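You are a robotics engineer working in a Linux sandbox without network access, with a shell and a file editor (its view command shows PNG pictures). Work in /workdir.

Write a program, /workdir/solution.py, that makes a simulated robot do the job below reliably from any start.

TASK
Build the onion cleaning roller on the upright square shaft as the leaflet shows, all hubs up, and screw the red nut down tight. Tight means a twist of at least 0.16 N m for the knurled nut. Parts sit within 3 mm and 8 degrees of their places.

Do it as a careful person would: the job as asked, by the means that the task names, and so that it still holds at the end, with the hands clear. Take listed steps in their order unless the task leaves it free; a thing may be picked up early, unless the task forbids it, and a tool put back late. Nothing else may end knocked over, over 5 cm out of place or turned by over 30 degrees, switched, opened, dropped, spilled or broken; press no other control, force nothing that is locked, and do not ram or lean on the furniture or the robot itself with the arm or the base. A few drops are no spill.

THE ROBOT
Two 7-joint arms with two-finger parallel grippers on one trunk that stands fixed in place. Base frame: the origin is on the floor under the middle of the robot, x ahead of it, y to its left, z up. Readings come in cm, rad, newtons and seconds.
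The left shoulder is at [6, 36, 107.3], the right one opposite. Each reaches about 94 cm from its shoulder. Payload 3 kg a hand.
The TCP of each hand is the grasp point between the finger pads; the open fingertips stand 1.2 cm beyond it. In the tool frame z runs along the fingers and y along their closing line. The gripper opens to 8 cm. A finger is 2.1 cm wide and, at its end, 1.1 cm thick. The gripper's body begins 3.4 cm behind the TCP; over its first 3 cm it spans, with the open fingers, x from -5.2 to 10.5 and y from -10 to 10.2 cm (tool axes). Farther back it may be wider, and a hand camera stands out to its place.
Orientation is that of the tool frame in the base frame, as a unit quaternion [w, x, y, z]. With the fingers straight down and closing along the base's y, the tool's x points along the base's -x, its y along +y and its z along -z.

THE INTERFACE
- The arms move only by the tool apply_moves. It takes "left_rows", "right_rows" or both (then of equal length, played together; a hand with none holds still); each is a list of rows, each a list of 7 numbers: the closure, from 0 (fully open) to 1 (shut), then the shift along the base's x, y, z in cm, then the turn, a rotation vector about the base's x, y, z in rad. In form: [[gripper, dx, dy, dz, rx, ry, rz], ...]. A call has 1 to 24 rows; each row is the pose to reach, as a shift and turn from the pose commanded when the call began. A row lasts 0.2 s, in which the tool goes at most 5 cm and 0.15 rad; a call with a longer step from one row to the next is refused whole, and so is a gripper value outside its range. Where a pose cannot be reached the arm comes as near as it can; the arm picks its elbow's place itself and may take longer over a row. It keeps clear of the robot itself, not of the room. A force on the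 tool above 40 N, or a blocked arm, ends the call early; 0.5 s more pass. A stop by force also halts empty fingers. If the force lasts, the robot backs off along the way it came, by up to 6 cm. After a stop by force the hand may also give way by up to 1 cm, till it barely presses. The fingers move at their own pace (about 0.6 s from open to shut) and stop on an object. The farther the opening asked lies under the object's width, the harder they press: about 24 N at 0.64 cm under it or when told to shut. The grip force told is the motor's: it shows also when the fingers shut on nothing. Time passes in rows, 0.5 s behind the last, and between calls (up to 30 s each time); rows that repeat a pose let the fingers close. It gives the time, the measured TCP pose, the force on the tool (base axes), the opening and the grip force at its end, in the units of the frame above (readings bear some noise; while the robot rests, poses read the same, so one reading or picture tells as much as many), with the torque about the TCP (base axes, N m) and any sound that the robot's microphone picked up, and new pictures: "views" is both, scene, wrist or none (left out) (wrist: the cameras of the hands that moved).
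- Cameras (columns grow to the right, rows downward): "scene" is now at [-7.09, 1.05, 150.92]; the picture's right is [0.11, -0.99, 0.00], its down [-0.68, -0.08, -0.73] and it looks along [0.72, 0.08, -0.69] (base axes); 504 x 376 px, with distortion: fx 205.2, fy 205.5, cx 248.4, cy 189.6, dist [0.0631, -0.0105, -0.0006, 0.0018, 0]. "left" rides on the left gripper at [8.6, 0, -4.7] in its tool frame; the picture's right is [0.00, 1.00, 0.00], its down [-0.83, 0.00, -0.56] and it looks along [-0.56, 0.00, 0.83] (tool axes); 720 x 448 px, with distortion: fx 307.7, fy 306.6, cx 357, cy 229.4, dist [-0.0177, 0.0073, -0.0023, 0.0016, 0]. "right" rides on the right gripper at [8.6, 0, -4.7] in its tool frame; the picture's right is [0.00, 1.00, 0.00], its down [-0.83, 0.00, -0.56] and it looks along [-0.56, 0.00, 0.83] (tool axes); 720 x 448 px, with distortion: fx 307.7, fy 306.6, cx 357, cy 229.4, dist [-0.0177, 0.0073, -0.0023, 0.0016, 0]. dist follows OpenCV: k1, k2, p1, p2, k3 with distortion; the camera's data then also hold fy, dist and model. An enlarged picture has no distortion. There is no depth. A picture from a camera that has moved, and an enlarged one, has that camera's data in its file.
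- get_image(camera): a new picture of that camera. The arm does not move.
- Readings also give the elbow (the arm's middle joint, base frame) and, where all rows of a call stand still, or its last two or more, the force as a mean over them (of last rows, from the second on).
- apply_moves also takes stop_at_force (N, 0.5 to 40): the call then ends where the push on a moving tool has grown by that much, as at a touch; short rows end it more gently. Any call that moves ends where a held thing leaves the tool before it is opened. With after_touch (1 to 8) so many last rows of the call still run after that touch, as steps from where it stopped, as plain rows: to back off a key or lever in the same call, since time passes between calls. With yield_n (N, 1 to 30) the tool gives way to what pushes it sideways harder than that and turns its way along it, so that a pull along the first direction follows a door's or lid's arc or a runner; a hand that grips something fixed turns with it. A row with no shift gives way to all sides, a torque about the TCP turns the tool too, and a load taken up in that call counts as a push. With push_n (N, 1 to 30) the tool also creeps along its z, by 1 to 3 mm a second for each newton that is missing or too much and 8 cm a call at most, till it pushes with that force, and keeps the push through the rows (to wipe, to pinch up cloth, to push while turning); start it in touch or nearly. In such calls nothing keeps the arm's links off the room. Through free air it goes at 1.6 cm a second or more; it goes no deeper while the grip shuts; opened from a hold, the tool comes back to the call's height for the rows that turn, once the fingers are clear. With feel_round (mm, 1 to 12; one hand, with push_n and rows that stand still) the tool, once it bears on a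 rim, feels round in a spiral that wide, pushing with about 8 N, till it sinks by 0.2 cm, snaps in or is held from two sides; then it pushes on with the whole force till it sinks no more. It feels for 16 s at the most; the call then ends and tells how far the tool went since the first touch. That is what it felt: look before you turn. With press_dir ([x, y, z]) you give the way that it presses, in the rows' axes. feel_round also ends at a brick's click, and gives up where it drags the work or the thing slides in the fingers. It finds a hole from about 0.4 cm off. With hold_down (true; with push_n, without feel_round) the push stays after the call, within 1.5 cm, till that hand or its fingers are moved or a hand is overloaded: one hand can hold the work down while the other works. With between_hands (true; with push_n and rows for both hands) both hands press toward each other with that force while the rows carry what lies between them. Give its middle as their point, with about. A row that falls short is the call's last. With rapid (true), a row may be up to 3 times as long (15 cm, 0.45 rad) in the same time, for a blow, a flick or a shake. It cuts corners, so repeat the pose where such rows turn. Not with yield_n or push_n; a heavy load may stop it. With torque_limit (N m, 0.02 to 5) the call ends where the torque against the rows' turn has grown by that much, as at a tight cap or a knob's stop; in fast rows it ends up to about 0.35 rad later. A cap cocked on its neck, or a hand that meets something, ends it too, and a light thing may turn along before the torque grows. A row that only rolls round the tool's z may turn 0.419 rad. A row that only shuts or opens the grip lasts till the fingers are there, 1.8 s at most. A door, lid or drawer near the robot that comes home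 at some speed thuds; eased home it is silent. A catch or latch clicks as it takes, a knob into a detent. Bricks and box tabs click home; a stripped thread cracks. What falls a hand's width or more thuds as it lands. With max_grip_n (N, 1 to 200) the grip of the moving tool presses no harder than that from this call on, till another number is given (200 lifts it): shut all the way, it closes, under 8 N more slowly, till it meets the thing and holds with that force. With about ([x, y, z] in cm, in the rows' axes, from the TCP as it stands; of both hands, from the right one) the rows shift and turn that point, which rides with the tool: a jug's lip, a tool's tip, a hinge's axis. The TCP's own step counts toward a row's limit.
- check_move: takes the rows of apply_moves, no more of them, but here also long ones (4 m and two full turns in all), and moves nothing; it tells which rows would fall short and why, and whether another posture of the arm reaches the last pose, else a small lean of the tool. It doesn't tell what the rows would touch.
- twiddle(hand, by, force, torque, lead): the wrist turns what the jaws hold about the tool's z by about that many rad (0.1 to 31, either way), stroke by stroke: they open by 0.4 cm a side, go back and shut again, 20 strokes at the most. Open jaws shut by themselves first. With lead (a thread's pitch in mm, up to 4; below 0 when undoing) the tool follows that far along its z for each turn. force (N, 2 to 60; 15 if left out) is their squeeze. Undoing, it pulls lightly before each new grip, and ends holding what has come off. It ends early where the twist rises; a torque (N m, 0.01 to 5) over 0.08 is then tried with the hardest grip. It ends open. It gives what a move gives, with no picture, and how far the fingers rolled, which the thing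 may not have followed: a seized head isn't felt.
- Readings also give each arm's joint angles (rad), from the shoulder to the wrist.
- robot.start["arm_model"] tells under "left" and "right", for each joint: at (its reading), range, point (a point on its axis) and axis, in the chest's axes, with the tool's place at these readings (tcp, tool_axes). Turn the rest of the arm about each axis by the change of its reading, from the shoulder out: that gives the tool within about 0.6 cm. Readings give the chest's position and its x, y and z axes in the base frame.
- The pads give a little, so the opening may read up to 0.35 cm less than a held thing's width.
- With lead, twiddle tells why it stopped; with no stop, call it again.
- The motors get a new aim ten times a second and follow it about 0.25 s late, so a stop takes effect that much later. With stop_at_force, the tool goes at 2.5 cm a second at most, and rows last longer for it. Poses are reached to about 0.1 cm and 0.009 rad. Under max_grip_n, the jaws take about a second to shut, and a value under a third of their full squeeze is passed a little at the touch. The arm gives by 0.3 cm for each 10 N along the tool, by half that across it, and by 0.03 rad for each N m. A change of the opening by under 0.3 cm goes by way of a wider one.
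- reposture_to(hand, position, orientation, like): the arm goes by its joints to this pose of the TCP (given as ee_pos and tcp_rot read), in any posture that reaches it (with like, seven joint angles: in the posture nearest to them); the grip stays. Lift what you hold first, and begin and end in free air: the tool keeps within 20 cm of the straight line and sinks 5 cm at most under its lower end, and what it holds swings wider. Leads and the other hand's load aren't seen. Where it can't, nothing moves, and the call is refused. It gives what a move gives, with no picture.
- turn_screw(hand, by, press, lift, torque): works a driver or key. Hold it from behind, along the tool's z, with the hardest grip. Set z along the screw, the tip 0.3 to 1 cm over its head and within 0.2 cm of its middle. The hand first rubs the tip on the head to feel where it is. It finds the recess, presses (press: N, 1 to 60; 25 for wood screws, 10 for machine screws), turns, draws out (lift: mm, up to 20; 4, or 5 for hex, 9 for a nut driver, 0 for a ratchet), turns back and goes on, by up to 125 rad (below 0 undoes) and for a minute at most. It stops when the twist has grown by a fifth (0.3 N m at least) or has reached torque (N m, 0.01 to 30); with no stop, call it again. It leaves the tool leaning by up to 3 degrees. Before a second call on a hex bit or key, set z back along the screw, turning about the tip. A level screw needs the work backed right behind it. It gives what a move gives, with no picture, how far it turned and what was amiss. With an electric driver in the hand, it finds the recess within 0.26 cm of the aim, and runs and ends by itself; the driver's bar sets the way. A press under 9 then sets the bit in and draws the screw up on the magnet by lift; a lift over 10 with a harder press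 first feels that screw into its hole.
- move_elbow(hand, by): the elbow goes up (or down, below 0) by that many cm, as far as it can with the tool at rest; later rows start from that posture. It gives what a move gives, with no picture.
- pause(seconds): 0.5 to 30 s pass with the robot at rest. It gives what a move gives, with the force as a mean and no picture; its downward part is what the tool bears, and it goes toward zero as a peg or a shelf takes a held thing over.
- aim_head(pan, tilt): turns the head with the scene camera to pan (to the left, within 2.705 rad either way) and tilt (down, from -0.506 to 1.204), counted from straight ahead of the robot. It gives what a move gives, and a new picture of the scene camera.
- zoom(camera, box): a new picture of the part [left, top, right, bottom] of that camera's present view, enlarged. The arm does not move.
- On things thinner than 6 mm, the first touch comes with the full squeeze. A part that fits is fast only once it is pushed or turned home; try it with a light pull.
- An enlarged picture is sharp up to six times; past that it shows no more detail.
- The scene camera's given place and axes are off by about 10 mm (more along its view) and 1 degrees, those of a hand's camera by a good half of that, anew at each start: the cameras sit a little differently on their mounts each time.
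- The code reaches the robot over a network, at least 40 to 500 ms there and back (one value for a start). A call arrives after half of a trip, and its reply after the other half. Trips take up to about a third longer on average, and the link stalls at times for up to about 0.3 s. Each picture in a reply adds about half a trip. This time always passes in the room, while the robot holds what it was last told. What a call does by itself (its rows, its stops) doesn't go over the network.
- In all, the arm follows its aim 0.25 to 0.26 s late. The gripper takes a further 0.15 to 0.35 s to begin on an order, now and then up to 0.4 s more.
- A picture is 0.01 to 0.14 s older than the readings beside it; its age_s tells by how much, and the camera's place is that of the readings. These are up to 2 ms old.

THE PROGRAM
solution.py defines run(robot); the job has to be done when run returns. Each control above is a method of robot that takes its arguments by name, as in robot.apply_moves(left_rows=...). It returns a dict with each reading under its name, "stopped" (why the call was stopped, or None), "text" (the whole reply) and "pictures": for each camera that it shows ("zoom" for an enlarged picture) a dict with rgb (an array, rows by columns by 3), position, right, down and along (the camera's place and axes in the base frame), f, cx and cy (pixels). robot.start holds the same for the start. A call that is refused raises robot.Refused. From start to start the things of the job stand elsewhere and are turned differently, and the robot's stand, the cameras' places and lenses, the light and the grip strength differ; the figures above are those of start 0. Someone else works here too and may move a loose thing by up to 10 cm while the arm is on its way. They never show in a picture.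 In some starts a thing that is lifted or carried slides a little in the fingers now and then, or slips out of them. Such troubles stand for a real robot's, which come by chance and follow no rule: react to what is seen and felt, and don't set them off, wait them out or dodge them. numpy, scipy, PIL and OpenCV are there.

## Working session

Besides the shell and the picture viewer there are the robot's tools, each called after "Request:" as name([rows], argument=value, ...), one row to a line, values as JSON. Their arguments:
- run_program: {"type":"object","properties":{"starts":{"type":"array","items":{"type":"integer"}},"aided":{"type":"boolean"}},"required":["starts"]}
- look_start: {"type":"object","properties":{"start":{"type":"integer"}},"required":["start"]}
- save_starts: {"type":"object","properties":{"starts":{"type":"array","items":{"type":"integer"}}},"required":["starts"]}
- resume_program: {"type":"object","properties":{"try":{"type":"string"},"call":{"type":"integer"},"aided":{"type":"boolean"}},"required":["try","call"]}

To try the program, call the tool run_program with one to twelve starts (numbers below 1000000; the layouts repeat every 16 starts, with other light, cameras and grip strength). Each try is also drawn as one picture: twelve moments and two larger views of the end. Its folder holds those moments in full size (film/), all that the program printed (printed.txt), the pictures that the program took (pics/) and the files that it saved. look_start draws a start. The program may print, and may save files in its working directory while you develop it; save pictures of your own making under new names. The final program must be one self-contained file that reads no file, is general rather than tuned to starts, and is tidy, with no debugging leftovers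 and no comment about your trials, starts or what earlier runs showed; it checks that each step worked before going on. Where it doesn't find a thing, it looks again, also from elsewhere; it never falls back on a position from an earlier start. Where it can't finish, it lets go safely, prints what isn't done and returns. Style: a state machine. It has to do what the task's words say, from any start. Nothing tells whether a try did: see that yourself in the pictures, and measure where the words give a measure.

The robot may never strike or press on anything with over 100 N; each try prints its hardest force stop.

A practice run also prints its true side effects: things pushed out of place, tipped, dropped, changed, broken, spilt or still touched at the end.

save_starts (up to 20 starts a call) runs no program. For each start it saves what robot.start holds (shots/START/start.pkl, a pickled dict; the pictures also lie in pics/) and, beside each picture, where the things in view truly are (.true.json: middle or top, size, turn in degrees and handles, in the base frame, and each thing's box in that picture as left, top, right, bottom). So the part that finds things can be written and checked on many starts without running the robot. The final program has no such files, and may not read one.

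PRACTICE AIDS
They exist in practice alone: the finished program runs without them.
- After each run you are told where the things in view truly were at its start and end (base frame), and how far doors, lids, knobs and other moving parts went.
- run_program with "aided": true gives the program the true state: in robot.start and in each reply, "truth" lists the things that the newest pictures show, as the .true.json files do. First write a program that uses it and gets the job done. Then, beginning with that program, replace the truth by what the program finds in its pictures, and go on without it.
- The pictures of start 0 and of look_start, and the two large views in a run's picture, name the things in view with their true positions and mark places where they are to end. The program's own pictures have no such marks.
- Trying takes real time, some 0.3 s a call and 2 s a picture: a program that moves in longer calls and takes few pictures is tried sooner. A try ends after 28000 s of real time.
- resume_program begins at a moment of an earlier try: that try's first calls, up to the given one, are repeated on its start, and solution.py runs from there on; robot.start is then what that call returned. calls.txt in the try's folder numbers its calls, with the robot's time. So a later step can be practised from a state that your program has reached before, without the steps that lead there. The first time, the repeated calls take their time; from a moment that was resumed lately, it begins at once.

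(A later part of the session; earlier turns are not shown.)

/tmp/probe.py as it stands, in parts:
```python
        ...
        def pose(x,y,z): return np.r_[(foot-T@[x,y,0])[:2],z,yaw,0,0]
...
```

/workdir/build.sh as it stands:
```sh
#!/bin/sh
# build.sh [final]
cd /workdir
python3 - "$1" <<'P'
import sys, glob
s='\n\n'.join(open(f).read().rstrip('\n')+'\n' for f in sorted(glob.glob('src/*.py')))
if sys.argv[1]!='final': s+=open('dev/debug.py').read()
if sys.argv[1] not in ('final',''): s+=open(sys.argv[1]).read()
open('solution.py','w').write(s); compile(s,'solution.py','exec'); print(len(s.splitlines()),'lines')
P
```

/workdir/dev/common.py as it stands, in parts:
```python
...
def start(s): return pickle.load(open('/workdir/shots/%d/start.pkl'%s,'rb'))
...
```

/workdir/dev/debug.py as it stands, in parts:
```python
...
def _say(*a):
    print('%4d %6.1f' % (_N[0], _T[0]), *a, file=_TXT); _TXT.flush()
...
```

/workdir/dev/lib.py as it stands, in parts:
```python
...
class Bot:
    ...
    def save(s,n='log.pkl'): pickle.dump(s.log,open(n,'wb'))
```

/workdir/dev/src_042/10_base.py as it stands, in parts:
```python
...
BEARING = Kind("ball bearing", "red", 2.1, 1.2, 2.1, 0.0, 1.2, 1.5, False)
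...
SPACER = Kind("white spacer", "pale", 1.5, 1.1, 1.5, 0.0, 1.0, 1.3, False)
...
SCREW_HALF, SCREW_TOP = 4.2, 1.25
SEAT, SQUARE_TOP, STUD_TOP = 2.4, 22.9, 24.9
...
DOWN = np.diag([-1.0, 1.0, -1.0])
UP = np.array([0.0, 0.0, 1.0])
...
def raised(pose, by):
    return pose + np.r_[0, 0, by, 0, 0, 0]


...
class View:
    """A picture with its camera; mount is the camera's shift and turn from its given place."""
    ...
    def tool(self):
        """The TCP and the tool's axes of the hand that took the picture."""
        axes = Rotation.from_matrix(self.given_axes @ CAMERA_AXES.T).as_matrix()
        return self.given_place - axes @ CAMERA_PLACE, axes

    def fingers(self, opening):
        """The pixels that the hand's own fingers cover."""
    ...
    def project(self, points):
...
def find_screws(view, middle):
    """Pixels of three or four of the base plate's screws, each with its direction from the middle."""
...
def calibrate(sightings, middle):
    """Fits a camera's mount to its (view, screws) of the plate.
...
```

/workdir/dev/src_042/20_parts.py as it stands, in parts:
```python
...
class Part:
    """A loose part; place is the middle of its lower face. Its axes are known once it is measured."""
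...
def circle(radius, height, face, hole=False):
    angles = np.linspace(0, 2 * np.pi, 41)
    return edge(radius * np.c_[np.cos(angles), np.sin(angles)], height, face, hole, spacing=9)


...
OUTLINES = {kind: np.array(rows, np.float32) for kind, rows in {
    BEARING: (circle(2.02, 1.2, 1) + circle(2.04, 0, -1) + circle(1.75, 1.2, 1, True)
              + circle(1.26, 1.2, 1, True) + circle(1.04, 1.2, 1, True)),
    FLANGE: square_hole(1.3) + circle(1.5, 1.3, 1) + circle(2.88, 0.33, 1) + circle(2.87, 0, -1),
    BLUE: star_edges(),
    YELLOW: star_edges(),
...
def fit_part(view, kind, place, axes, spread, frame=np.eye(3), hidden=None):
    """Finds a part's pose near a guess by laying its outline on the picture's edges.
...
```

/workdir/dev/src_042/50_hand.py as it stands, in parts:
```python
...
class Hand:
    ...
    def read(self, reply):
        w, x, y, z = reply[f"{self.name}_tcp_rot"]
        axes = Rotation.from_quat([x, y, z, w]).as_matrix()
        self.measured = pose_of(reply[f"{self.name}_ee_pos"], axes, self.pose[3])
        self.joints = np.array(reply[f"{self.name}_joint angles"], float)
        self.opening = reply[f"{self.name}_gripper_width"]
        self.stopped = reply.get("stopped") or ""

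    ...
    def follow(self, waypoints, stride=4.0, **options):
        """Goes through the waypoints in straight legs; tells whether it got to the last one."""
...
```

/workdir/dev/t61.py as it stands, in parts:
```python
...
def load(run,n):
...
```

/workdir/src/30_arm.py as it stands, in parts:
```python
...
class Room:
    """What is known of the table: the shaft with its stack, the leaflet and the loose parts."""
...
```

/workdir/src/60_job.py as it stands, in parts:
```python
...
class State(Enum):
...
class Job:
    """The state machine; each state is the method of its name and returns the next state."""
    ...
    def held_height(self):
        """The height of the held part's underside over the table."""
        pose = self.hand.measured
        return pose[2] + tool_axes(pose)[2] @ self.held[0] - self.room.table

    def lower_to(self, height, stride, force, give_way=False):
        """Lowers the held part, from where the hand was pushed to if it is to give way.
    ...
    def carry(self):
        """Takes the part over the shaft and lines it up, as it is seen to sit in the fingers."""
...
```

View /tmp/s604.png

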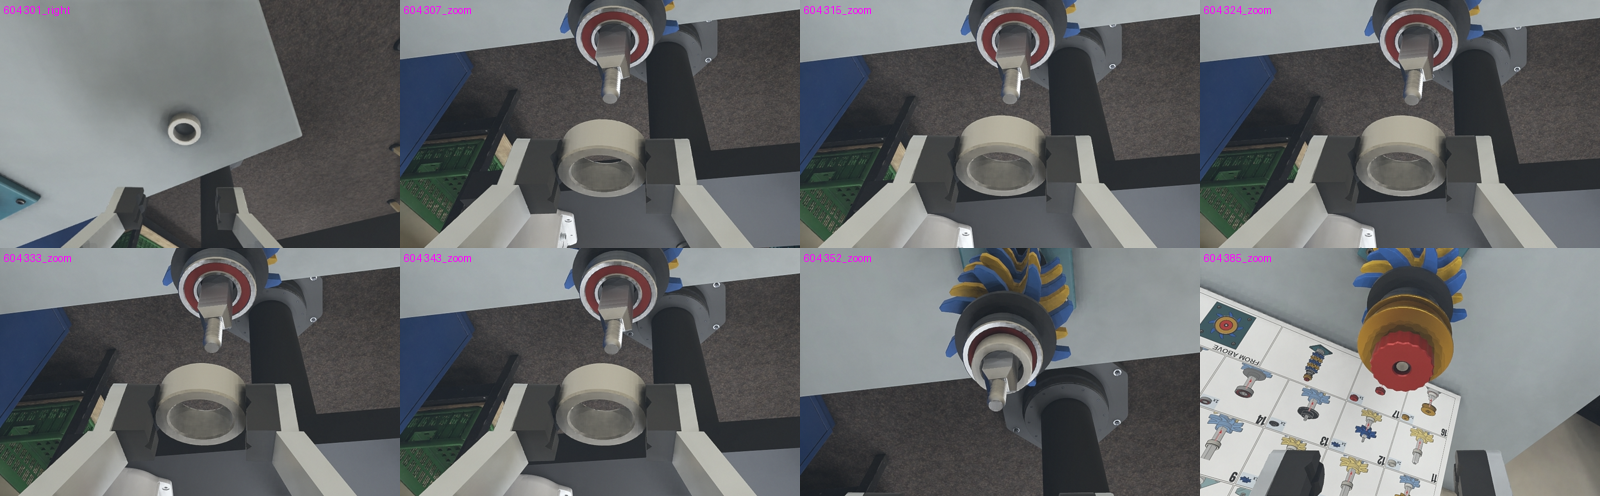

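View /tmp/sdrop.png

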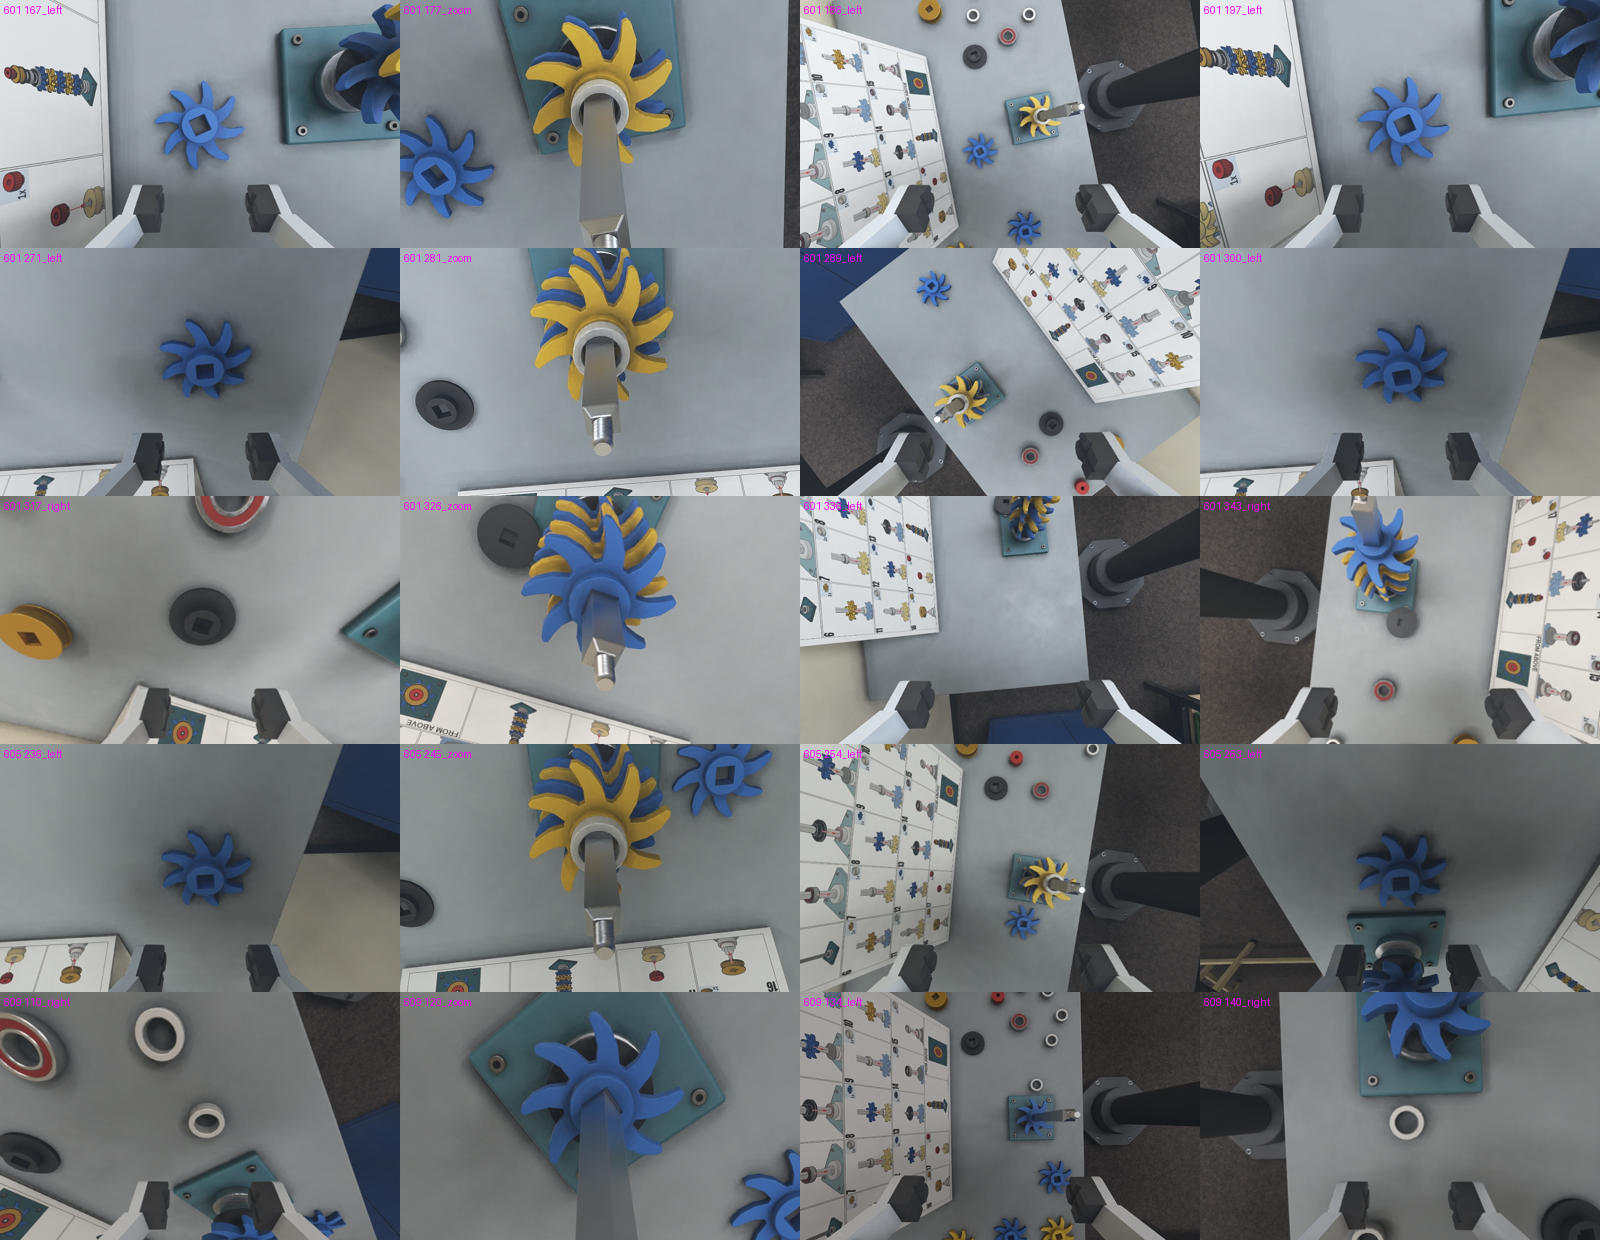

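```bash
cd /workdir && ls dev | tr '\n' ' '; echo; cat dev/resume2.py; cat dev/debug.py | head -80; cat runs/046_start604/pics/307_zoom.json | head -40; ls runs/046_start604/pics | grep png | head -20 | tr '\n' ' '
```

```text
a1.py a2.py a3.py a4.py a5.py a6.py a7.py a8.py a9.py common.py debug.py drop.py e1.py e2.py e3.py ed.py flip.py geo.py kin.py layouts.pkl lg.sh lib.py mock.py mockall.sh plate.py resume.py resume2.py seq.py show.py slips.py solution_debug_040.py solution_final_036.py solution_final_046.py src_027 src_031 src_033 src_036 src_040 src_042 stop3.py strokes.sh sum.sh t1.py t10.py t11.py t12.py t13.py t14.py t15.py t16.py t17.py t18.py t19.py t2.py t20.py t21.py t22.py t23.py t24.py t25.py t26.py t3.py t30.py t31.py t32.py t33.py t34.py t35.py t36.py t37.py t38.py t39.py t4.py t40.py t41.py t42.py t43.py t44.py t45.py t46.py t47.py t48.py t49.py t5.py t50.py t51.py t52.py t53.py t54.py t55.py t56.py t57.py t58.py t59.py t6.py t60.py t61.py t62.py t63.py t64.py t7.py t70.py t71.py t72.py t8.py t9.py x1.py 
# resume2.py RUN:CALL[:more_steps] ...  -> builds solution.py that goes on from whichever checkpoint matches
import sys, glob, pickle, base64, zlib, os, re, numpy as np
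cks=[]
for a in sys.argv[1:]:
    if a.endswith('.py'): continue
    run,n,*more=a.split(':'); n=int(n); d='/workdir/runs/'+run
    ck=pickle.load(open(d+'/ck.pkl','rb'))[n]; st=pickle.load(open(d+'/first.pkl','rb'))
    t=[float(l.split()[1]) for l in open(d+'/log.txt') if l[:4].strip()==str(n)][-1]
    cks.append((t,n,ck,st,int(more[0]) if more else 1)); print(run,n,t,pickle.loads(ck)['state'],pickle.loads(ck)['step'])
blob=base64.b64encode(zlib.compress(pickle.dumps(cks))).decode()
code='''
import base64, zlib
_cks = _pk.loads(zlib.decompress(base64.b64decode("%s"))); _ST = [None]
_init = Job.__init__; _jrun = Job.run
def _i(self, robot):
    def off(c):
        k = _pk.loads(c[2]); return sum(np.linalg.norm(h['pose'][:3] - robot.start[n + '_ee_pos']) for n, h in zip(HANDS, k['hands'])) + abs(c[0] - (robot.start.get('t') or c[0]))
    t, n, _ck, _st, more = min(_cks, key=off); _ck = _pk.loads(_ck); _ST[0] = _ck['state']
    robot.start = {**_st, **{k: v for k, v in robot.start.items() if k not in ('pictures', 'arm_model')}}
    for p in _st['pictures'].values(): p['rgb'] = np.zeros(p['shape'], 'u1')
    _init(self, robot); _N[0] = n; _STOP[0] = _ck['step'] + more
    _pk.dump({**_st, 'pictures': {c: {k: v for k, v in p.items() if k != 'rgb'} for c, p in _st['pictures'].items()}}, open('first.pkl', 'wb'))
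    for h, d in zip(self.hands, _ck['hands']): h.__dict__.update(d); h.read(robot.start)
    self.hand = self.hands[HANDS.index(_ck['hand'])]; self.step = _ck['step']; self.held = _ck['held']; self.__dict__.update(_ck['extra'])
    self.room = Room(None, np.zeros(4)); self.room.__dict__.update(_ck['room'])
    self.room.parts = [Part({k.name: k for k in STEPS}[k], p, s) for k, p, s in _ck['parts']]
Job.__init__ = _i
Job.run = lambda self: _jrun(self, State[_ST[0].upper()])
'''%blob
for a in sys.argv[1:]:
    if a.endswith('.py'): code+=open(a).read()
open('/tmp/extra.py','w').write(code); os.system('/workdir/build.sh /tmp/extra.py')


# ---- DEBUG ----
import pickle as _pk, time as _time, traceback as _tb
np.set_printoptions(legacy="1.25", precision=2, suppress=True, linewidth=200)
_LOG = []; _TXT = open('log.txt', 'w'); _N = [0]; _T = [0.0]; _JOB = [None]; _TRUTH = [None]
def _say(*a):
    print('%4d %6.1f' % (_N[0], _T[0]), *a, file=_TXT); _TXT.flush()
def _pack(view):
    p = dict(view.picture); p['png'] = cv2.imencode('.jpg', np.asarray(p.pop('rgb'), np.uint8), [1, 96])[1]; return p
_CMD = {}
def _meas(h, r):
    w, x, y, z = r[h + '_tcp_rot']; return np.array(r[h + '_ee_pos']), Rotation.from_quat([x, y, z, w]).as_matrix()
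def _err(h, rows, r):
    p, R = _CMD[h]; m, M = _meas(h, r); row = np.array(rows[-1])
    if r['stopped'] and 'measured one' in r['stopped']: _CMD[h] = m, M
    elif r['stopped'] and "row's line" in r['stopped']:
        d = row[1:4] / np.linalg.norm(row[1:4]); _CMD[h] = p + d * ((m - p) @ d), R
    else: _CMD[h] = p + row[1:4], turn(row[4:]) @ R
    p, R = _CMD[h]
    return np.r_[m - p, np.degrees(rotation_vector(M @ R.T))]
class _Spy:
    def __init__(s, robot):
        for h in HANDS: _CMD[h] = _meas(h, robot.start)
        s.r = robot; s.start = robot.start; s.Refused = robot.Refused
    def __getattr__(s, name):
        def call(**kw):
            r = getattr(s.r, name)(**kw); _N[0] += 1; _T[0] = r.get('t', _T[0]) or _T[0]
            if r.get('truth'): _TRUTH[0] = r['truth']
            if name == 'apply_moves':
                h = 'left' if 'left_rows' in kw else 'right'
                _say('   move', h, len(kw[h + '_rows']), {k: v for k, v in kw.items() if 'rows' not in k}, r[h + '_ee_pos'], 'e', _err(h, kw[h + '_rows'], r), 'F', r[h + '_wrist_force'], 'w', r[h + '_gripper_width'], 'q', np.array(r[h + '_joint angles']), r['stopped'] or '', r.get('heard') or '')
            elif name not in ('zoom', 'get_image'):
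                for h in HANDS:
                    if kw.get('hand') == h: _CMD[h] = _meas(h, r)
                _say('  ', name, kw, r['stopped'], ' | '.join(l for l in r['text'].split('\n') if not l.startswith(('left', 'right', 'chest', 'head', 'truth')))[:300])
            return r
        return call
def _wrap(name):
    f = globals()[name]
    def g(*a, **k):
        t = _time.process_time(); r = f(*a, **k); job = _JOB[0]; dt = round(_time.process_time() - t, 1)
        e = dict(f=name, n=_N[0], step=job.step, state=job._state, truth=_TRUTH[0])
        if job.hand: e.update(hand=job.hand.name, mount=job.hand.mount.copy(), opening=job.hand.opening, foot=job.room.foot, yaw=job.room.yaw, board=job.room.board, stack=job.room.stack, stack_radius=job.room.stack_radius)
        if name == 'fit_part':
            e.update(pic=_pack(a[0]), kind=a[1].name, args=a[2:6], out=r); _LOG.append(e)
            _say('  fit', a[1].name, 'place', r[0], 'moved', r[0] - a[2], 'turn', np.degrees(rotation_vector(r[1] @ a[3].T)), 'score %.2f' % r[2], dt)
        elif name == 'find_parts':
            e.update(pic=_pack(a[0]), args=a[2:], out=[(p.kind.name, p.place, p.score) for p in r]); _LOG.append(e)
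            _say('  parts', [(p.kind.name.split()[0], *p.place[:2].round(1).tolist(), round(float(p.score), 2)) for p in r], dt)
        elif name == 'colour_share':
            _say('  colour', r)
        elif name == 'find_screws':
            e.update(pic=_pack(a[0]), args=a[1:], out=r); _LOG.append(e); _say('  screws', len(r))
        else: _say(' ', name, r, dt)
        return r
    globals()[name] = g
for _n in ('colour_share', 'fit_part', 'find_parts', 'find_screws', 'calibrate', 'find_board', 'find_plate'): _wrap(_n)
_CK = {}; _STOP = [99]
def _snap(job, name):
    r = job.room
    return _pk.dumps(dict(state=name, step=job.step, hand=job.hand.name, held=job.held,
        hands=[{k: v for k, v in h.__dict__.items() if k in ('mount', 'shaft', 'closure', 'pose')} for h in job.hands],
        room={k: v for k, v in r.__dict__.items() if k != 'parts'}, parts=[(p.kind.name, p.place, p.score) for p in r.parts],
        extra={k: v for k, v in job.__dict__.items() if isinstance(v, np.ndarray)}))
def _state(name):
    f = getattr(Job, name)
    def g(self, *a):
        if name in ('approach', 'survey', 'carry', 'set_nut', 'tighten', 'check', 'thread', 'grip'): _CK[_N[0]] = _snap(self, name)
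        if self.step >= _STOP[0]: raise SystemExit
        _JOB[0] = self; self._state = name; _say(name.upper(), self.step, STEPS[min(self.step, 15)].name); return f(self, *a)
    setattr(Job, name, g)
for _s in State:
    if hasattr(Job, _s.name.lower()): _state(_s.name.lower())
_best = Rehearsal.best
def _b(self):
    r = _best(self); _say('   plan', len(self.alive), '/', len(self.costs), r and (round(self.least[self.alive[np.argmin((self.costs - self.least)[self.alive])]], 2), r[-1])); return r
Rehearsal.best = _b
_run = run
def run(robot):
{"position": [75.9, 2.75, 106.98], "right": [-0.1502, -0.9886, 0.0021], "down": [-0.8167, 0.1252, 0.5633], "along": [-0.5571, 0.0829, -0.8262], "f": 533.7, "cx": 424.6, "cy": 61.5, "age_s": 0.026}000_left.png 000_right.png 000_scene.png 006_zoom.png 008_zoom.png 011_zoom.png 013_zoom.png 017_zoom.png 020_zoom.png 023_left.png 026_left.png 032_zoom.png 034_zoom.png 037_zoom.png 040_zoom.png 042_zoom.png 045_zoom.png 048_right.png 051_right.png 059_zoom.png 
```

```bash
cd /workdir && cat > dev/t80.py <<'P'
import sys, json, numpy as np, cv2
from PIL import Image
sys.path.insert(0,'/workdir'); from solution import *
np.set_printoptions(precision=2,suppress=True,linewidth=200)
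d='runs/046_start604/pics/'
def V(n,m=np.zeros(6)):
    p=json.load(open(d+n+'.json')); p['rgb']=np.array(Image.open(d+n+'.png').convert('RGB')); return View(p,m)
mid=np.array([67.5,4.0,75.25]); S=[]
for n in ['032','034','037','040','042','045']:
    v=V(n+'_zoom'); f=find_screws(v,mid); S.append((v,f))
    mount,c,yaw,mis=calibrate(S,mid); mid=c
print(mount,c,yaw,mis)
held=(np.array([0,0,1.4]),DOWN.copy()); ims=[]
for n in ['292','307','315','324','333','343']:
    v=V(n+'_zoom',mount); tcp,tool=v.tool(); K=SPACER if n!='292' else BEARING
    if n in('292','307'): held=(np.array([0,0,1.4]),DOWN.copy())
    place,axes=held; pose=tcp+tool@place-0.25*UP,tool@axes
    for spread in ((0.6,0.1,0.7,0.01,0.2,0.3),(0.9,0.1,0.9,0.01,0.6,0.5)):
        place,axes,score=fit_part(v,K,*pose,spread,tool,v.fingers(2*K.grip_radius-0.13))
        if score>0.35: break
    held=(place-tcp)@tool,tool.T@axes
    print(n,'tcp',tcp,'toolz',tool[:,2],'held',held[0],'axis in tool',held[1][:,2],'world',place,axes[:,2],round(float(score),2))
    im=np.ascontiguousarray(v.picture['rgb']).copy(); im=cv2.resize(im,None,fx=2,fy=2,interpolation=cv2.INTER_CUBIC)
    for p in v.project(OUTLINES[K][:,0]@axes.T+place): cv2.circle(im,tuple(int(x) for x in p*2+0.5),1,(255,0,255),-1)
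    cpx=v.project(place+axes[:,2]*0.55)*2; x,y=int(cpx[0]),int(cpx[1])
    ims.append(cv2.copyMakeBorder(im,300,300,300,300,0)[y+300-220:y+300+220,x+300-260:x+300+260])
Image.fromarray(np.vstack([np.hstack(ims[:3]),np.hstack(ims[3:])])).save('/tmp/f604.png')
P
python3 dev/t80.py
```

```text
[ 1.09 -0.26 -0.74  0.01  0.   -0.  ] [67.53  3.99 75.32] 0.0008940106779499572 0.08326802697571528
292 tcp [ 67.52   3.97 102.29] toolz [ 0.  0. -1.] held [-0.14  0.04  1.46] axis in tool [ 0.01 -0.01 -1.  ] world [ 67.38   3.93 100.83] [0.01 0.01 1.  ] 0.72
307 tcp [ 67.41   4.03 102.33] toolz [-0. -0. -1.] held [-0.13  0.04  1.49] axis in tool [-0.   -0.01 -1.  ] world [ 67.28   4.01 100.84] [0.   0.01 1.  ] 0.55
315 tcp [ 67.7    3.95 102.53] toolz [ 0.04  0.   -1.  ] held [-0.27  0.01  1.56] axis in tool [ 0.04 -0.02 -1.  ] world [ 67.49   3.98 100.96] [0.01 0.01 1.  ] 0.55
324 tcp [ 67.73   3.96 102.49] toolz [ 0.05  0.02 -1.  ] held [-0.24  0.04  1.53] axis in tool [ 0.05 -0.01 -1.  ] world [ 67.56   3.98 100.95] [ 0.   -0.02  1.  ] 0.56
333 tcp [ 67.68   4.03 102.54] toolz [ 0.06  0.   -1.  ] held [-0.22  0.04  1.51] axis in tool [ 0.07 -0.01 -1.  ] world [ 67.54   4.03 101.02] [0.02 0.   1.  ] 0.56
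343 tcp [ 67.64   3.97 102.52] toolz [ 0.08  0.01 -1.  ] held [-0.22  0.04  1.51] axis in tool [ 0.07 -0.   -1.  ] world [ 67.53   3.97 101.  ] [-0.01 -0.02  1.  ] 0.56
```

View /tmp/f604.png

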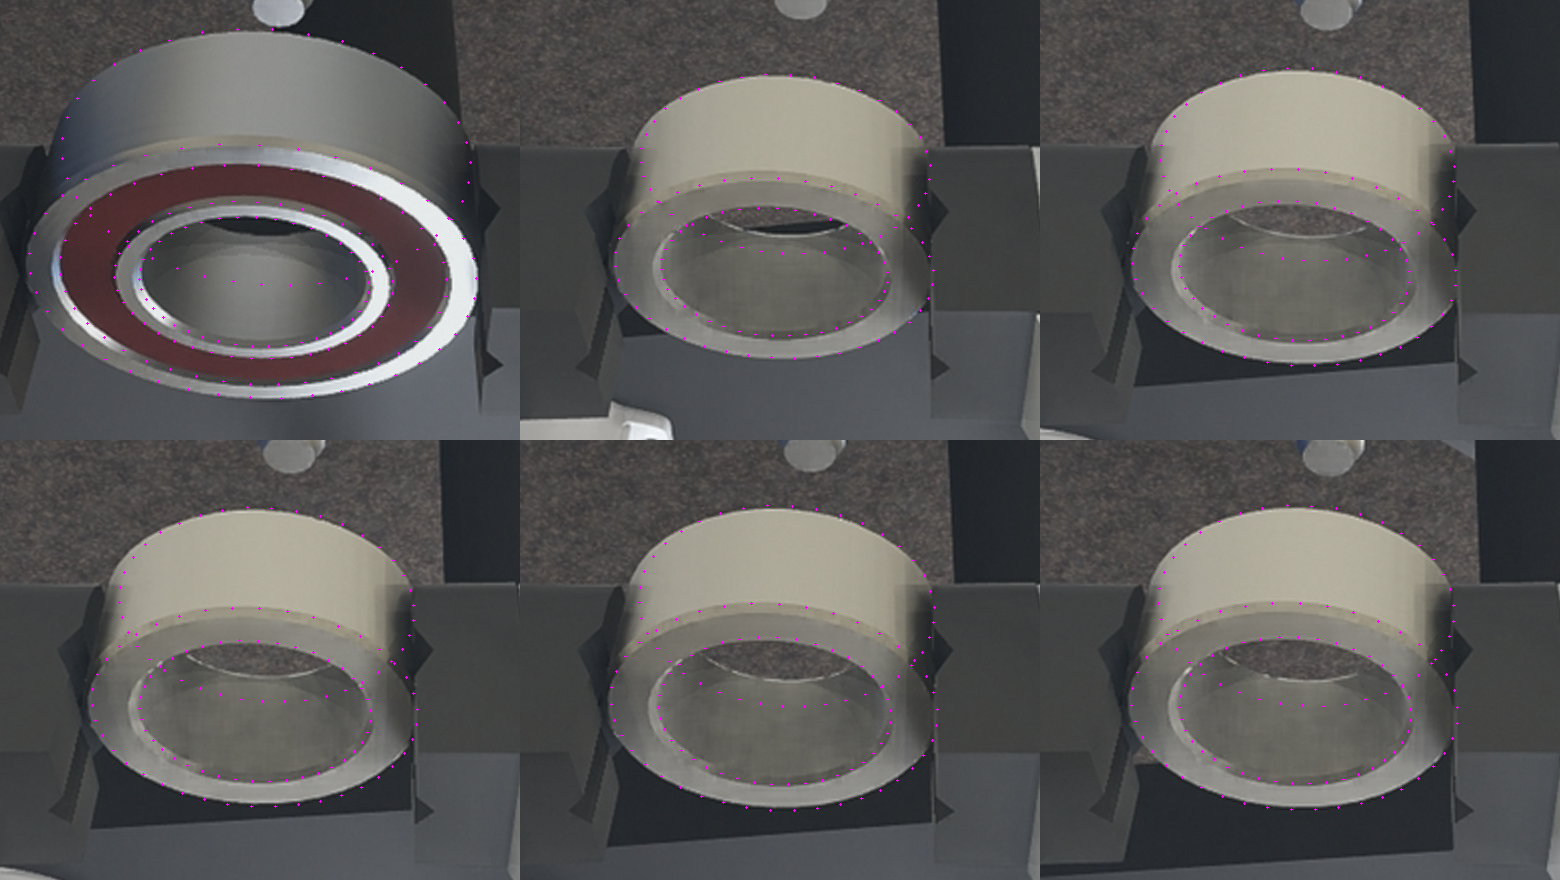

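Request:
save_starts(starts=[604])

```text
shots/604: start.pkl, pics/000_scene.true.json, pics/000_right.true.json, pics/000_left.true.json
```

```bash
cd /workdir && sed -n 80,120p dev/debug.py; cat dev/lg.sh; ls runs | tail -30 | tr '\n' ' '; cat runs/046_start604/pics/000_right.json
```

```text
def run(robot):
    t = _time.time()
    if 'arm_model' in robot.start:
        _pk.dump({**robot.start, 'pictures': {c: {**{k: v for k, v in p.items() if k != 'rgb'}, 'shape': p['rgb'].shape} for c, p in robot.start['pictures'].items()}}, open('first.pkl', 'wb'))
    try: _run(_Spy(robot))
    except SystemExit: pass
    except Exception: _tb.print_exc(); _say(_tb.format_exc())
    finally:
        _pk.dump(_LOG, open('log.pkl', 'wb')); _pk.dump(_CK, open('ck.pkl', 'wb')); print('calls', _N[0], 'sim', _T[0], 'real', round(_time.time() - t), 'cpu', round(_time.process_time()))
#!/bin/sh
# lg.sh RUN FROM TO [moves]
awk -v a=$2 -v b=$3 '$1>=a && $1<=b' /workdir/runs/$1/log.txt | { if [ -n "$4" ]; then sed 's/ e \[[^]]*\]//; s/ q \[[^]]*\]//'; else grep -v "  move\|screws\|calibrate\|reposture"; fi; } | tr -s ' ' | sed 's/array//g' | cut -c1-${W:-170}
042_start462 042_start478 042_start494 042_start510 043_start512 043_start513 043_start516 043_start520 043_start521 043_start523 043_start526 043_start527 043_start542 043_start558 043_start574 043_start590 044_start558 045_start558 046_start600 046_start601 046_start602 046_start603 046_start604 046_start605 046_start606 046_start607 046_start608 046_start609 046_start610 046_start611 {"position": [35.95, -27.91, 127.53], "right": [0.0009, 1.0, 0.0017], "down": [0.8261, -0.0017, 0.5635], "along": [0.5635, 0.0008, -0.8261], "f": 307.7, "cx": 357.0, "cy": 229.4, "fy": 306.6, "dist": [-0.0177, 0.0073, -0.0023, 0.0016, 0], "model":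 "radial", "age_s": 0.028}
```

```bash
cd /workdir && cat > dev/mk604.py <<'P'
import sys, json, pickle, base64, zlib, os, numpy as np
from PIL import Image
sys.path.insert(0,'/workdir/dev'); from solution_final_046 import *
d='runs/046_start604/pics/'
def V(n,m=np.zeros(6)):
    p=json.load(open(d+n+'.json')); p['rgb']=np.array(Image.open(d+n+'.png').convert('RGB')); return View(p,m)
mid=np.array([67.5,4.0,75.25]); S=[]
for n in ['032','034','037','040','042','045']:
    v=V(n+'_zoom'); S.append((v,find_screws(v,mid))); mount,mid,yaw,mis=calibrate(S,mid)
st=pickle.load(open('shots/604/start.pkl','rb'))
st={**st,'pictures':{c:{**{k:v for k,v in p.items() if k!='rgb'},'shape':p['rgb'].shape} for c,p in st['pictures'].items()}}
st.pop('truth',None)
blob=base64.b64encode(zlib.compress(pickle.dumps((st,mount.tolist(),(mid-UP*SCREW_TOP).tolist(),float(yaw))))).decode()
code='''
import base64, zlib
_init = Job.__init__; _jrun = Job.run
def _i(self, robot):
    st, mount, foot, yaw = _pk.loads(zlib.decompress(base64.b64decode("%s")))
    robot.start = {**st, **{k: v for k, v in robot.start.items() if k not in ('pictures', 'arm_model')}}
    for p in st['pictures'].values(): p['rgb'] = np.zeros(p['shape'], 'u1')
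    _init(self, robot); _STOP[0] = 14; self.step = 13
    h = self.hand = self.hands[1]; h.mount = np.array(mount); h.shaft = np.array(foot), yaw; h.closure = 1.0
    self.room = Room(np.array(foot), np.array([88.0, 3.0, 74.0, 0.0])); self.room.yaw = yaw; self.room.stack = self.seat; self.room.stack_radius = 4.1
    self.held = np.array([0, 0, 1.4]), DOWN.copy()
    self.taken_from = Part(SPACER, np.array([61.7, -24.5, 74.0])), np.array([61.7, -24.5, 75.5, 0, 0, 0])
Job.__init__ = _i
Job.run = lambda self: _jrun(self, State.CARRY)
_lt = Job.lower_to
def _l(self, *a):
    r = _lt(self, *a); _say('  lower', a, r, 'height %%.2f' %% self.held_height()); return r
Job.lower_to = _l
'''%blob
for a in sys.argv[1:]: code+=open(a).read()
open('/tmp/extra.py','w').write(code); os.system('/workdir/build.sh /tmp/extra.py')
P
python3 dev/mk604.py
```

```text
1778 lines
```

Request:
resume_program(try="046_start604", call=261)

```text
start 604: the program ran to its end; ended at 709 s after 8 calls; force stops 0; side effects: none; picture: runs/048_start604/film.png
truly, at the start (base frame, cm): ball bearing middle [68.4, -10.8, 74.6], turned -87.0 degrees; end flange middle [79.4, -2.0, 74.6], turned -93.0 degrees; blue star middle [61.3, 16.3, 74.9], turned -74.0 degrees; white spacer middle [59.7, -4.3, 74.5], turned -114.0 degrees; yellow star middle [62.0, 31.7, 74.9], turned -84.0 degrees; white spacer middle [60.1, -10.8, 74.5], turned -95.0 degrees; blue star middle [73.9, 33.9, 74.9], turned -60.0 degrees; white spacer middle [59.0, -17.8, 74.5], turned -92.0 degrees; yellow star middle [87.7, 34.0, 74.9], turned -101.0 degrees; white spacer middle [61.7, -24.5, 74.5], turned -116.0 degrees; blue star middle [74.5, 20.3, 74.9], turned -94.0 degrees; end flange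 middle [80.2, -12.5, 74.6], turned -85.0 degrees; ball bearing middle [71.6, -18.6, 74.6], turned -73.0 degrees; white spacer middle [68.3, -24.5, 74.5], turned -98.0 degrees; drive pulley middle [87.6, -27.0, 74.8], turned -57.0 degrees; knurled nut middle [78.9, -27.8, 74.8], turned 112.0 degrees
truly, at the end (base frame, cm): ball bearing middle [67.5, 4.0, 77.0], turned -78.0 degrees; end flange middle [67.5, 4.0, 78.2], turned -90.0 degrees; blue star middle [67.5, 4.0, 79.8], turned -90.0 degrees; white spacer middle [67.5, 4.0, 81.2], turned -113.0 degrees; yellow star middle [67.5, 4.0, 82.7], turned -90.0 degrees; white spacer middle [67.5, 4.0, 84.1], turned -102.0 degrees; blue star middle [67.5, 4.0, 91.3], turned -90.0 degrees; white spacer middle [67.5, 4.0, 87.0], turned -70.0 degrees; yellow star middle [67.5, 4.0, 88.4], turned -90.0 degrees; white spacer middle [67.5, 4.0, 95.2], turned -93.0 degrees; blue star middle [67.5, 4.0, 85.5], turned -90.0 degrees; end flange middle [67.5, 4.0, 92.8], turned -90.0 degrees; ball bearing middle [67.5, 4.0, 94.1], turned -51.0 degrees; white spacer middle [67.5, 4.0, 89.9], turned -76.0 degrees; drive pulley middle [87.6, -27.0, 74.8], turned -57.0 degrees; knurled nut middle [78.9, -27.8, 74.8], turned 112.0 degrees
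calls 8 sim 708.1 real 17 cpu 5
```

```bash
cd /workdir && cp dev/solution_final_046.py solution.py; W=330 dev/lg.sh 048_start604 0 100 m; python3 - <<'P'
import glob,re,collections
# retries of THREAD within one step in all debug logs
c=collections.Counter(); ex=[]
for f in sorted(glob.glob('/workdir/runs/0[34]*/log.txt')):
    n=collections.Counter(re.findall(r'THREAD (\d+) ([a-z ]+)',open(f).read()))
    for k,v in n.items():
        c[v]+=1
        if v>=3: ex.append((f.split('/')[-2],k,v))
print(c); print(ex)
P
```

```text
 0 0.0 CARRY 13 white spacer
 0 0.0 plan 15 / 19 (1.05, ([67.53, 3.99, 95.87, 2.99, 0. , 0. ]))
 1 695.8 move right 4 {} [67.58, 3.94, 102.29] F [0.0, 0.1, -0.2] w 2.86 
 2 695.8 fit white spacer place [ 67.43 3.92 100.75] moved [-0.12 -0.01 0.13] turn [-0.06 0.23 -0. ] score 0.55 1.5
 2 695.8 plan 15 / 19 (0.89, ([67.65, 4. , 95.99, 2.99, -0. , 0. ]))
 2 695.8 THREAD 13 white spacer
 3 699.4 move right 4 {} [67.69, 4.02, 101.45] F [-0.2, -0.7, 0.0] w 2.86 
 4 701.5 move right 6 {'stop_at_force': 6} [67.68, 3.97, 99.32] F [-0.7, -0.7, -0.4] w 2.86 
 4 701.5 lower (23.7, 0.5, 6) True height 23.73
 5 704.9 move right 13 {'stop_at_force': 8} [67.65, 3.97, 96.49] F [0.2, 0.8, -0.1] w 2.86 
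 5 704.9 lower (20.900000000000002, 0.25, 8, False) True height 20.90
 6 706.1 move right 1 {} [67.65, 3.98, 96.5] F [-0.2, -0.7, -0.2] w 4.38 
 6 706.1 CHECK 13 white spacer
 7 708.1 move right 6 {} [67.6, 4.04, 105.56] F [-0.6, -0.2, 0.2] w 4.38 
 8 708.1 fit white spacer place [67.59 4. 94.62] moved [ 0.06 0.01 -0.45] turn [0. 0. 0.] score 0.60 1.5
 8 708.1 colour 1.0
Counter({1: 1009, 2: 9, 3: 1})
[('040_start366', ('5', 'white spacer'), 3)]
```

```bash
cd /workdir && python3 dev/mk604.py
```

```text
1778 lines
```

Request:
resume_program(try="046_start604", call=277)

```text
start 604: the program ran to its end; ended at 739 s after 8 calls; force stops 0; side effects: none; picture: runs/049_start604/film.png
truly, at the start (base frame, cm): ball bearing middle [68.4, -10.8, 74.6], turned -87.0 degrees; end flange middle [79.4, -2.0, 74.6], turned -93.0 degrees; blue star middle [61.3, 16.3, 74.9], turned -74.0 degrees; white spacer middle [59.7, -4.3, 74.5], turned -114.0 degrees; yellow star middle [62.0, 31.7, 74.9], turned -84.0 degrees; white spacer middle [60.1, -10.8, 74.5], turned -95.0 degrees; blue star middle [73.9, 33.9, 74.9], turned -60.0 degrees; white spacer middle [59.0, -17.8, 74.5], turned -92.0 degrees; yellow star middle [87.7, 34.0, 74.9], turned -101.0 degrees; white spacer middle [61.7, -24.5, 74.5], turned -116.0 degrees; blue star middle [74.5, 20.3, 74.9], turned -94.0 degrees; end flange middle [80.2, -12.5, 74.6], turned -85.0 degrees; ball bearing middle [71.6, -18.6, 74.6], turned -73.0 degrees; white spacer middle [68.3, -24.5, 74.5], turned -98.0 degrees; drive pulley middle [87.6, -27.0, 74.8], turned -57.0 degrees; knurled nut middle [78.9, -27.8, 74.8], turned 112.0 degrees
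truly, at the end (base frame, cm): ball bearing middle [67.5, 4.0, 77.0], turned -78.0 degrees; end flange middle [67.5, 4.0, 78.2], turned -90.0 degrees; blue star middle [67.5, 4.0, 79.8], turned -90.0 degrees; yellow star middle [67.5, 4.0, 82.7], turned -90.0 degrees; white spacer middle [67.5, 4.0, 84.1], turned -102.0 degrees; blue star middle [67.5, 4.0, 91.3], turned -90.0 degrees; white spacer middle [67.5, 4.0, 87.0], turned -70.0 degrees; yellow star middle [67.5, 4.0, 88.4], turned -90.0 degrees; white spacer middle [67.5, 4.0, 95.2], turned -92.0 degrees; blue star middle [67.5, 4.0, 85.5], turned -90.0 degrees; end flange middle [67.5, 4.0, 92.8], turned -90.0 degrees; ball bearing middle [67.5, 4.0, 94.1], turned -51.0 degrees; white spacer middle [67.5, 4.0, 89.9], turned -76.0 degrees; drive pulley middle [87.6, -27.0, 74.8], turned -57.0 degrees; knurled nut middle [78.9, -27.8, 74.8], turned 112.0 degrees; leaflet middle [96.3, 3.0, 87.3], turned -85.0 degrees
calls 8 sim 738.4 real 16 cpu 4
```

```bash
cd /workdir && cp dev/solution_final_046.py solution.py; W=330 dev/lg.sh $(ls runs | tail -1) 0 100 m; grep -n "THREAD 5 " -A14 runs/040_start366/log.txt | sed 's/ q \[[^]]*\]//' | tr -s ' ' | cut -c1-260 | head -50
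```

```text
 0 0.0 CARRY 13 white spacer
 0 0.0 plan 15 / 19 (-0.62, ([67.53, 3.99, 95.87, 2.99, 0. , 0. ]))
 1 726.4 move right 4 {} [67.48, 3.92, 102.4] F [-0.4, 0.0, -0.1] w 2.85 
 2 726.4 fit white spacer place [ 67.43 3.93 100.96] moved [-0.04 -0. 0.22] turn [0.76 3.69 0.04] score 0.54 1.2
 2 726.4 plan 15 / 19 (1.0, ([67.48, 4.01, 95.9 , 2.99, 0. , 0.07]))
 2 726.4 THREAD 13 white spacer
 3 729.8 move right 4 {} [67.52, 4.01, 101.37] F [0.0, 0.3, -0.6] w 2.85 
 4 731.8 move right 6 {'stop_at_force': 6} [67.53, 4.04, 99.14] F [-0.7, -0.7, -0.4] w 2.85 
 4 731.8 lower (23.7, 0.5, 6) True height 23.64
 5 735.0 move right 12 {'stop_at_force': 8} [67.56, 4.02, 96.4] F [0.6, -0.8, 0.1] w 2.85 
 5 735.0 lower (20.900000000000002, 0.25, 8, False) True height 20.90
 6 736.4 move right 1 {} [67.54, 4.02, 96.42] F [-0.2, -0.7, -0.2] w 4.37 
 6 736.4 CHECK 13 white spacer
 7 738.4 move right 6 {} [67.62, 3.98, 105.52] F [-0.6, -0.2, 0.2] w 4.37 
 8 738.4 fit white spacer place [67.59 3.99 94.76] moved [ 0.06 -0. -0.31] turn [0. 0. 0.] score 0.65 1.5
 8 738.4 colour 1.0
305: 154 476.9 THREAD 5 white spacer
306- 155 479.5 move right 4 {} [64.12, -17.68, 103.47] e [-0.01 -0.02 -1.51 0.35 -0.02 0.41] F [0.6, 0.3, 0.4] w 2.86 
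307- 156 481.4 move right 6 {'stop_at_force': 6} [64.11, -17.68, 101.31] e [-0.02 -0.02 -1.48 0.35 -0.02 0.41] F [-0.7, 0.2, 0.1] w 2.86 
308- 157 484.8 move right 14 {'stop_at_force': 8} [64.09, -17.56, 98.6] e [-0.04 0.1 0. 0.24 0.01 0.39] F [0.2, 0.1, -0.5] w 2.84 stopped in row 14 (right hand): the force on the tool changed by as much as was asked; the commanded pose now lies on the row's li
309- 158 486.1 move right 1 {} [64.09, -17.56, 98.6] e [-0.04 0.1 0. 0.24 0.01 0.39] F [0.0, -0.4, 0.4] w 4.43 
310- 158 486.1 CHECK 5 white spacer
311- 159 487.8 move right 5 {} [64.0, -17.51, 105.47] e [-0.13 0.15 0.06 0.24 0.01 0.39] F [0.2, 0.4, -0.1] w 4.43 
312- 159 487.8 plan 18 / 25 (1.5, array([ 64.01, -17.42, 105.41, 2.47, 0. , 0. ]))
313- 160 490.0 move right 7 {} [64.02, -17.41, 105.42] e [-0.03 0.09 0.03 0.55 -0.16 0.17] F [0.2, 0.8, -0.2] w 4.43 
314- 161 490.0 fit white spacer place [ 64.07 -17.48 82.91] moved [ 0.06 -0.06 -0.9 ] turn [0. 0. 0.] score 0.27 0.9
315- 161 490.0 colour 0.0
316- 162 490.0 fit white spacer place [ 64.02 -17.26 96.56] moved [ 0.01 0.16 -0.15] turn [30.37 22.75 0. ] score 0.70 0.8
317- 162 490.0 colour 0.50974095
318- 163 495.8 move right 12 {} [66.93, -21.11, 103.39] e [-0.04 0.11 -0.01 0.61 -0.17 -0.1 ] F [0.4, -0.4, 0.0] w 4.43 
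319- 163 495.8 GRIP 5 white spacer
--
334: 171 510.4 THREAD 5 white spacer
335- 172 513.3 move right 4 {} [64.25, -17.7, 101.2] e [-0.01 0.08 -0.02 0.62 -0.36 0.47] F [-0.3, -0.9, -0.6] w 2.8 
336- 173 515.1 move right 6 {'stop_at_force': 6} [64.27, -17.66, 99.08] e [ 0.01 0.12 0.04 0.58 -0.47 0.47] F [-0.4, -0.4, 0.3] w 2.8 
337- 174 517.3 move right 14 {'stop_at_force': 8} [64.19, -17.56, 98.07] e [-0.07 0.22 0. 0.62 -0.36 0.47] F [-0.9, -0.2, 0.4] w 2.8 stopped in row 8 (right hand): the force on the tool changed by as much as was asked; the commanded pose now lies on the row's 
338- 175 518.6 move right 10 {'stop_at_force': 8} [64.28, -17.58, 98.12] e [ 0.02 0.2 0.01 0.62 -0.36 0.47] F [-1.8, 0.6, 2.5] w 2.8 stopped in row 3 (right hand): the force on the tool changed by as much as was asked; the commanded pose now lies on the row's 
339- 176 520.0 move right 10 {'stop_at_force': 8} [64.24, -17.57, 98.1] e [-0.02 0.21 0.01 0.62 -0.36 0.47] F [0.2, 0.1, 0.8] w 2.8 stopped in row 3 (right hand): the force on the tool changed by as much as was asked; the commanded pose now lies on the row's l
340- 177 521.3 move right 10 {'stop_at_force': 8} [64.23, -17.57, 98.08] e [-0.03 0.21 0.01 0.62 -0.35 0.32] F [-1.9, 0.1, 1.8] w 2.8 stopped in row 4 (right hand): the force on the tool changed by as much as was asked; the commanded pose now lies on the row's
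341- 178 523.6 move right 8 {} [64.34, -17.69, 102.17] e [ 0.09 0.09 -0.05 0.63 -0.43 0.39] F [-0.1, 0.6, -0.8] w 2.8 
342- 178 523.6 CARRY 5 white spacer
343- 178 523.6 plan 14 / 19 (1.02, array([ 64.23, -17.68, 95.72, 2.29, 0.01, -0.18]))
344- 179 525.2 move right 4 {} [64.24, -17.65, 102.16] e [ 0.05 0.13 -0.08 0.74 -0.11 0.41] F [-0.7, -0.1, 1.7] w 2.8 
345- 180 525.2 fit white spacer place [ 63.99 -17.3 100.85] moved [-0.02 0.06 0.23] turn [ 0.39 -0.07 -0.06] score 0.60 0.9
346- 180 525.2 plan 14 / 19 (1.0, array([ 64.25, -17.73, 95.75, 2.29, 0.02, -0.18]))
347: 180 525.2 THREAD 5 white spacer
348- 181 528.0 move right 4 {} [64.25, -17.73, 101.29] e [ 0.04 0.1 0. 0.7 -0.03 0.35] F [0.1, 0.4, 0.7] w 2.8 
349- 182 529.9 move right 6 {'stop_at_force': 6} [64.2, -17.71, 99.09] e [-0.01 0.12 0.05 0.7 -0.03 0.35] F [0.2, 0.4, 0.2] w 2.8 
350- 183 532.0 move right 14 {'stop_at_force': 8} [64.22, -17.57, 98.08] e [0.01 0.26 0. 0.76 0.07 0.45] F [-1.9, 2.5, 1.4] w 2.8 stopped in row 7 (right hand): the force on the tool changed by as much as was asked; the commanded pose now lies on the row's lin
351- 184 533.4 move right 10 {'stop_at_force': 8} [64.13, -17.57, 97.94] e [-0.08 0.25 0.02 0.81 0.18 0.45] F [-2.5, 1.3, -1.2] w 2.8 stopped in row 4 (right hand): the force on the tool changed by as much as was asked; the commanded pose now lies on the row's
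352- 185 535.9 move right 9 {'stop_at_force': 8} [64.1, -17.6, 96.0] e [-0. 0.08 0.03 0.7 -0.03 0.35] F [-0.4, -0.1, -0.7] w 2.8 
353- 186 537.2 move right 1 {} [64.11, -17.58, 96.02] e [ 0.01 0.1 0.05 0.62 -0.5 0.48] F [-0.2, 0.5, 0.6] w 4.4 thud
354- 186 537.2 CHECK 5 white spacer
355- 187 539.0 move right 6 {} [64.12, -17.55, 105.53] e [ 0.02 0.13 0.14 0.76 -0.18 0.33] F [0.1, -0.6, -0.3] w 4.4 
356- 188 539.0 fit white spacer place [ 64.05 -17.48 83.65] moved [ 0.04 -0.06 -0.16] turn [0. 0. 0.] score 0.55 0.8
357- 188 539.0 colour 0.9839513
358- 188 539.0 APPROACH 6 blue star
359- 188 539.0 plan 14 / 19 (1.5, array([ 64.04, -17.45, 96.75, -0.77, 0. , 0.15]))
360- 189 545.5 move right 20 {} [76.39, -26.12, 104.74] e [-0.04 0.14 0.09 -0.64 -0.28 0.34] F [-0.1, -0.1, 0.5] w 4.62 
361- 190 549.8 move right 18 {} [81.3, -29.54, 83.14] e [-0.07 0.16 -0.07 -0.58 0.23 0.51] F [0.0, 0.5, -0.1] w 4.62 
```

```bash
cd /workdir && cat > dev/x2.py <<'P'

def _trial(self, bias, variant):
    hand = self.hand
    for _ in range(5):
        if Job.carry(self) is State.THREAD: break
    else: raise SystemExit
    over = self.over_shaft + np.r_[bias, 0, 0, 0, 0]
    release, deep = 21.3, 22.0; n = 0
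    if hand.follow([raised(over, -1.0)]) and self.lower_to(SQUARE_TOP + 0.8, 0.5, 6):
        for n in range(4):
            if variant and n:
                hand.follow([np.r_[hand.pose[:2] + variant * (hand.measured - hand.pose)[:2], hand.pose[2:]]])
            if self.lower_to(release, 0.25, 8, n > 0 and not variant) or self.held_height() < deep: break
    print(variant, bias, 'touches', n, 'height %.2f' % self.held_height(), 'OK' if self.held_height() < deep else 'JAM', 'held', self.held[0], self.held[1][:, 2])
    hand.follow([raised(hand.pose, 2), self.over_shaft], stride=1.0)
def _x(self):
    for b in ((0.2, 0), (0, 0.2), (-0.2, 0), (0, -0.2), (0.32, 0), (0, 0.32), (-0.32, 0), (0, -0.32), (.2, .2), (-.2, -.2)):
        for variant in (0, 1, 1.6):
            _trial(self, b, variant)
Job.run = _x
P
python3 dev/mk604.py dev/x2.py
```

```text
1798 lines
```

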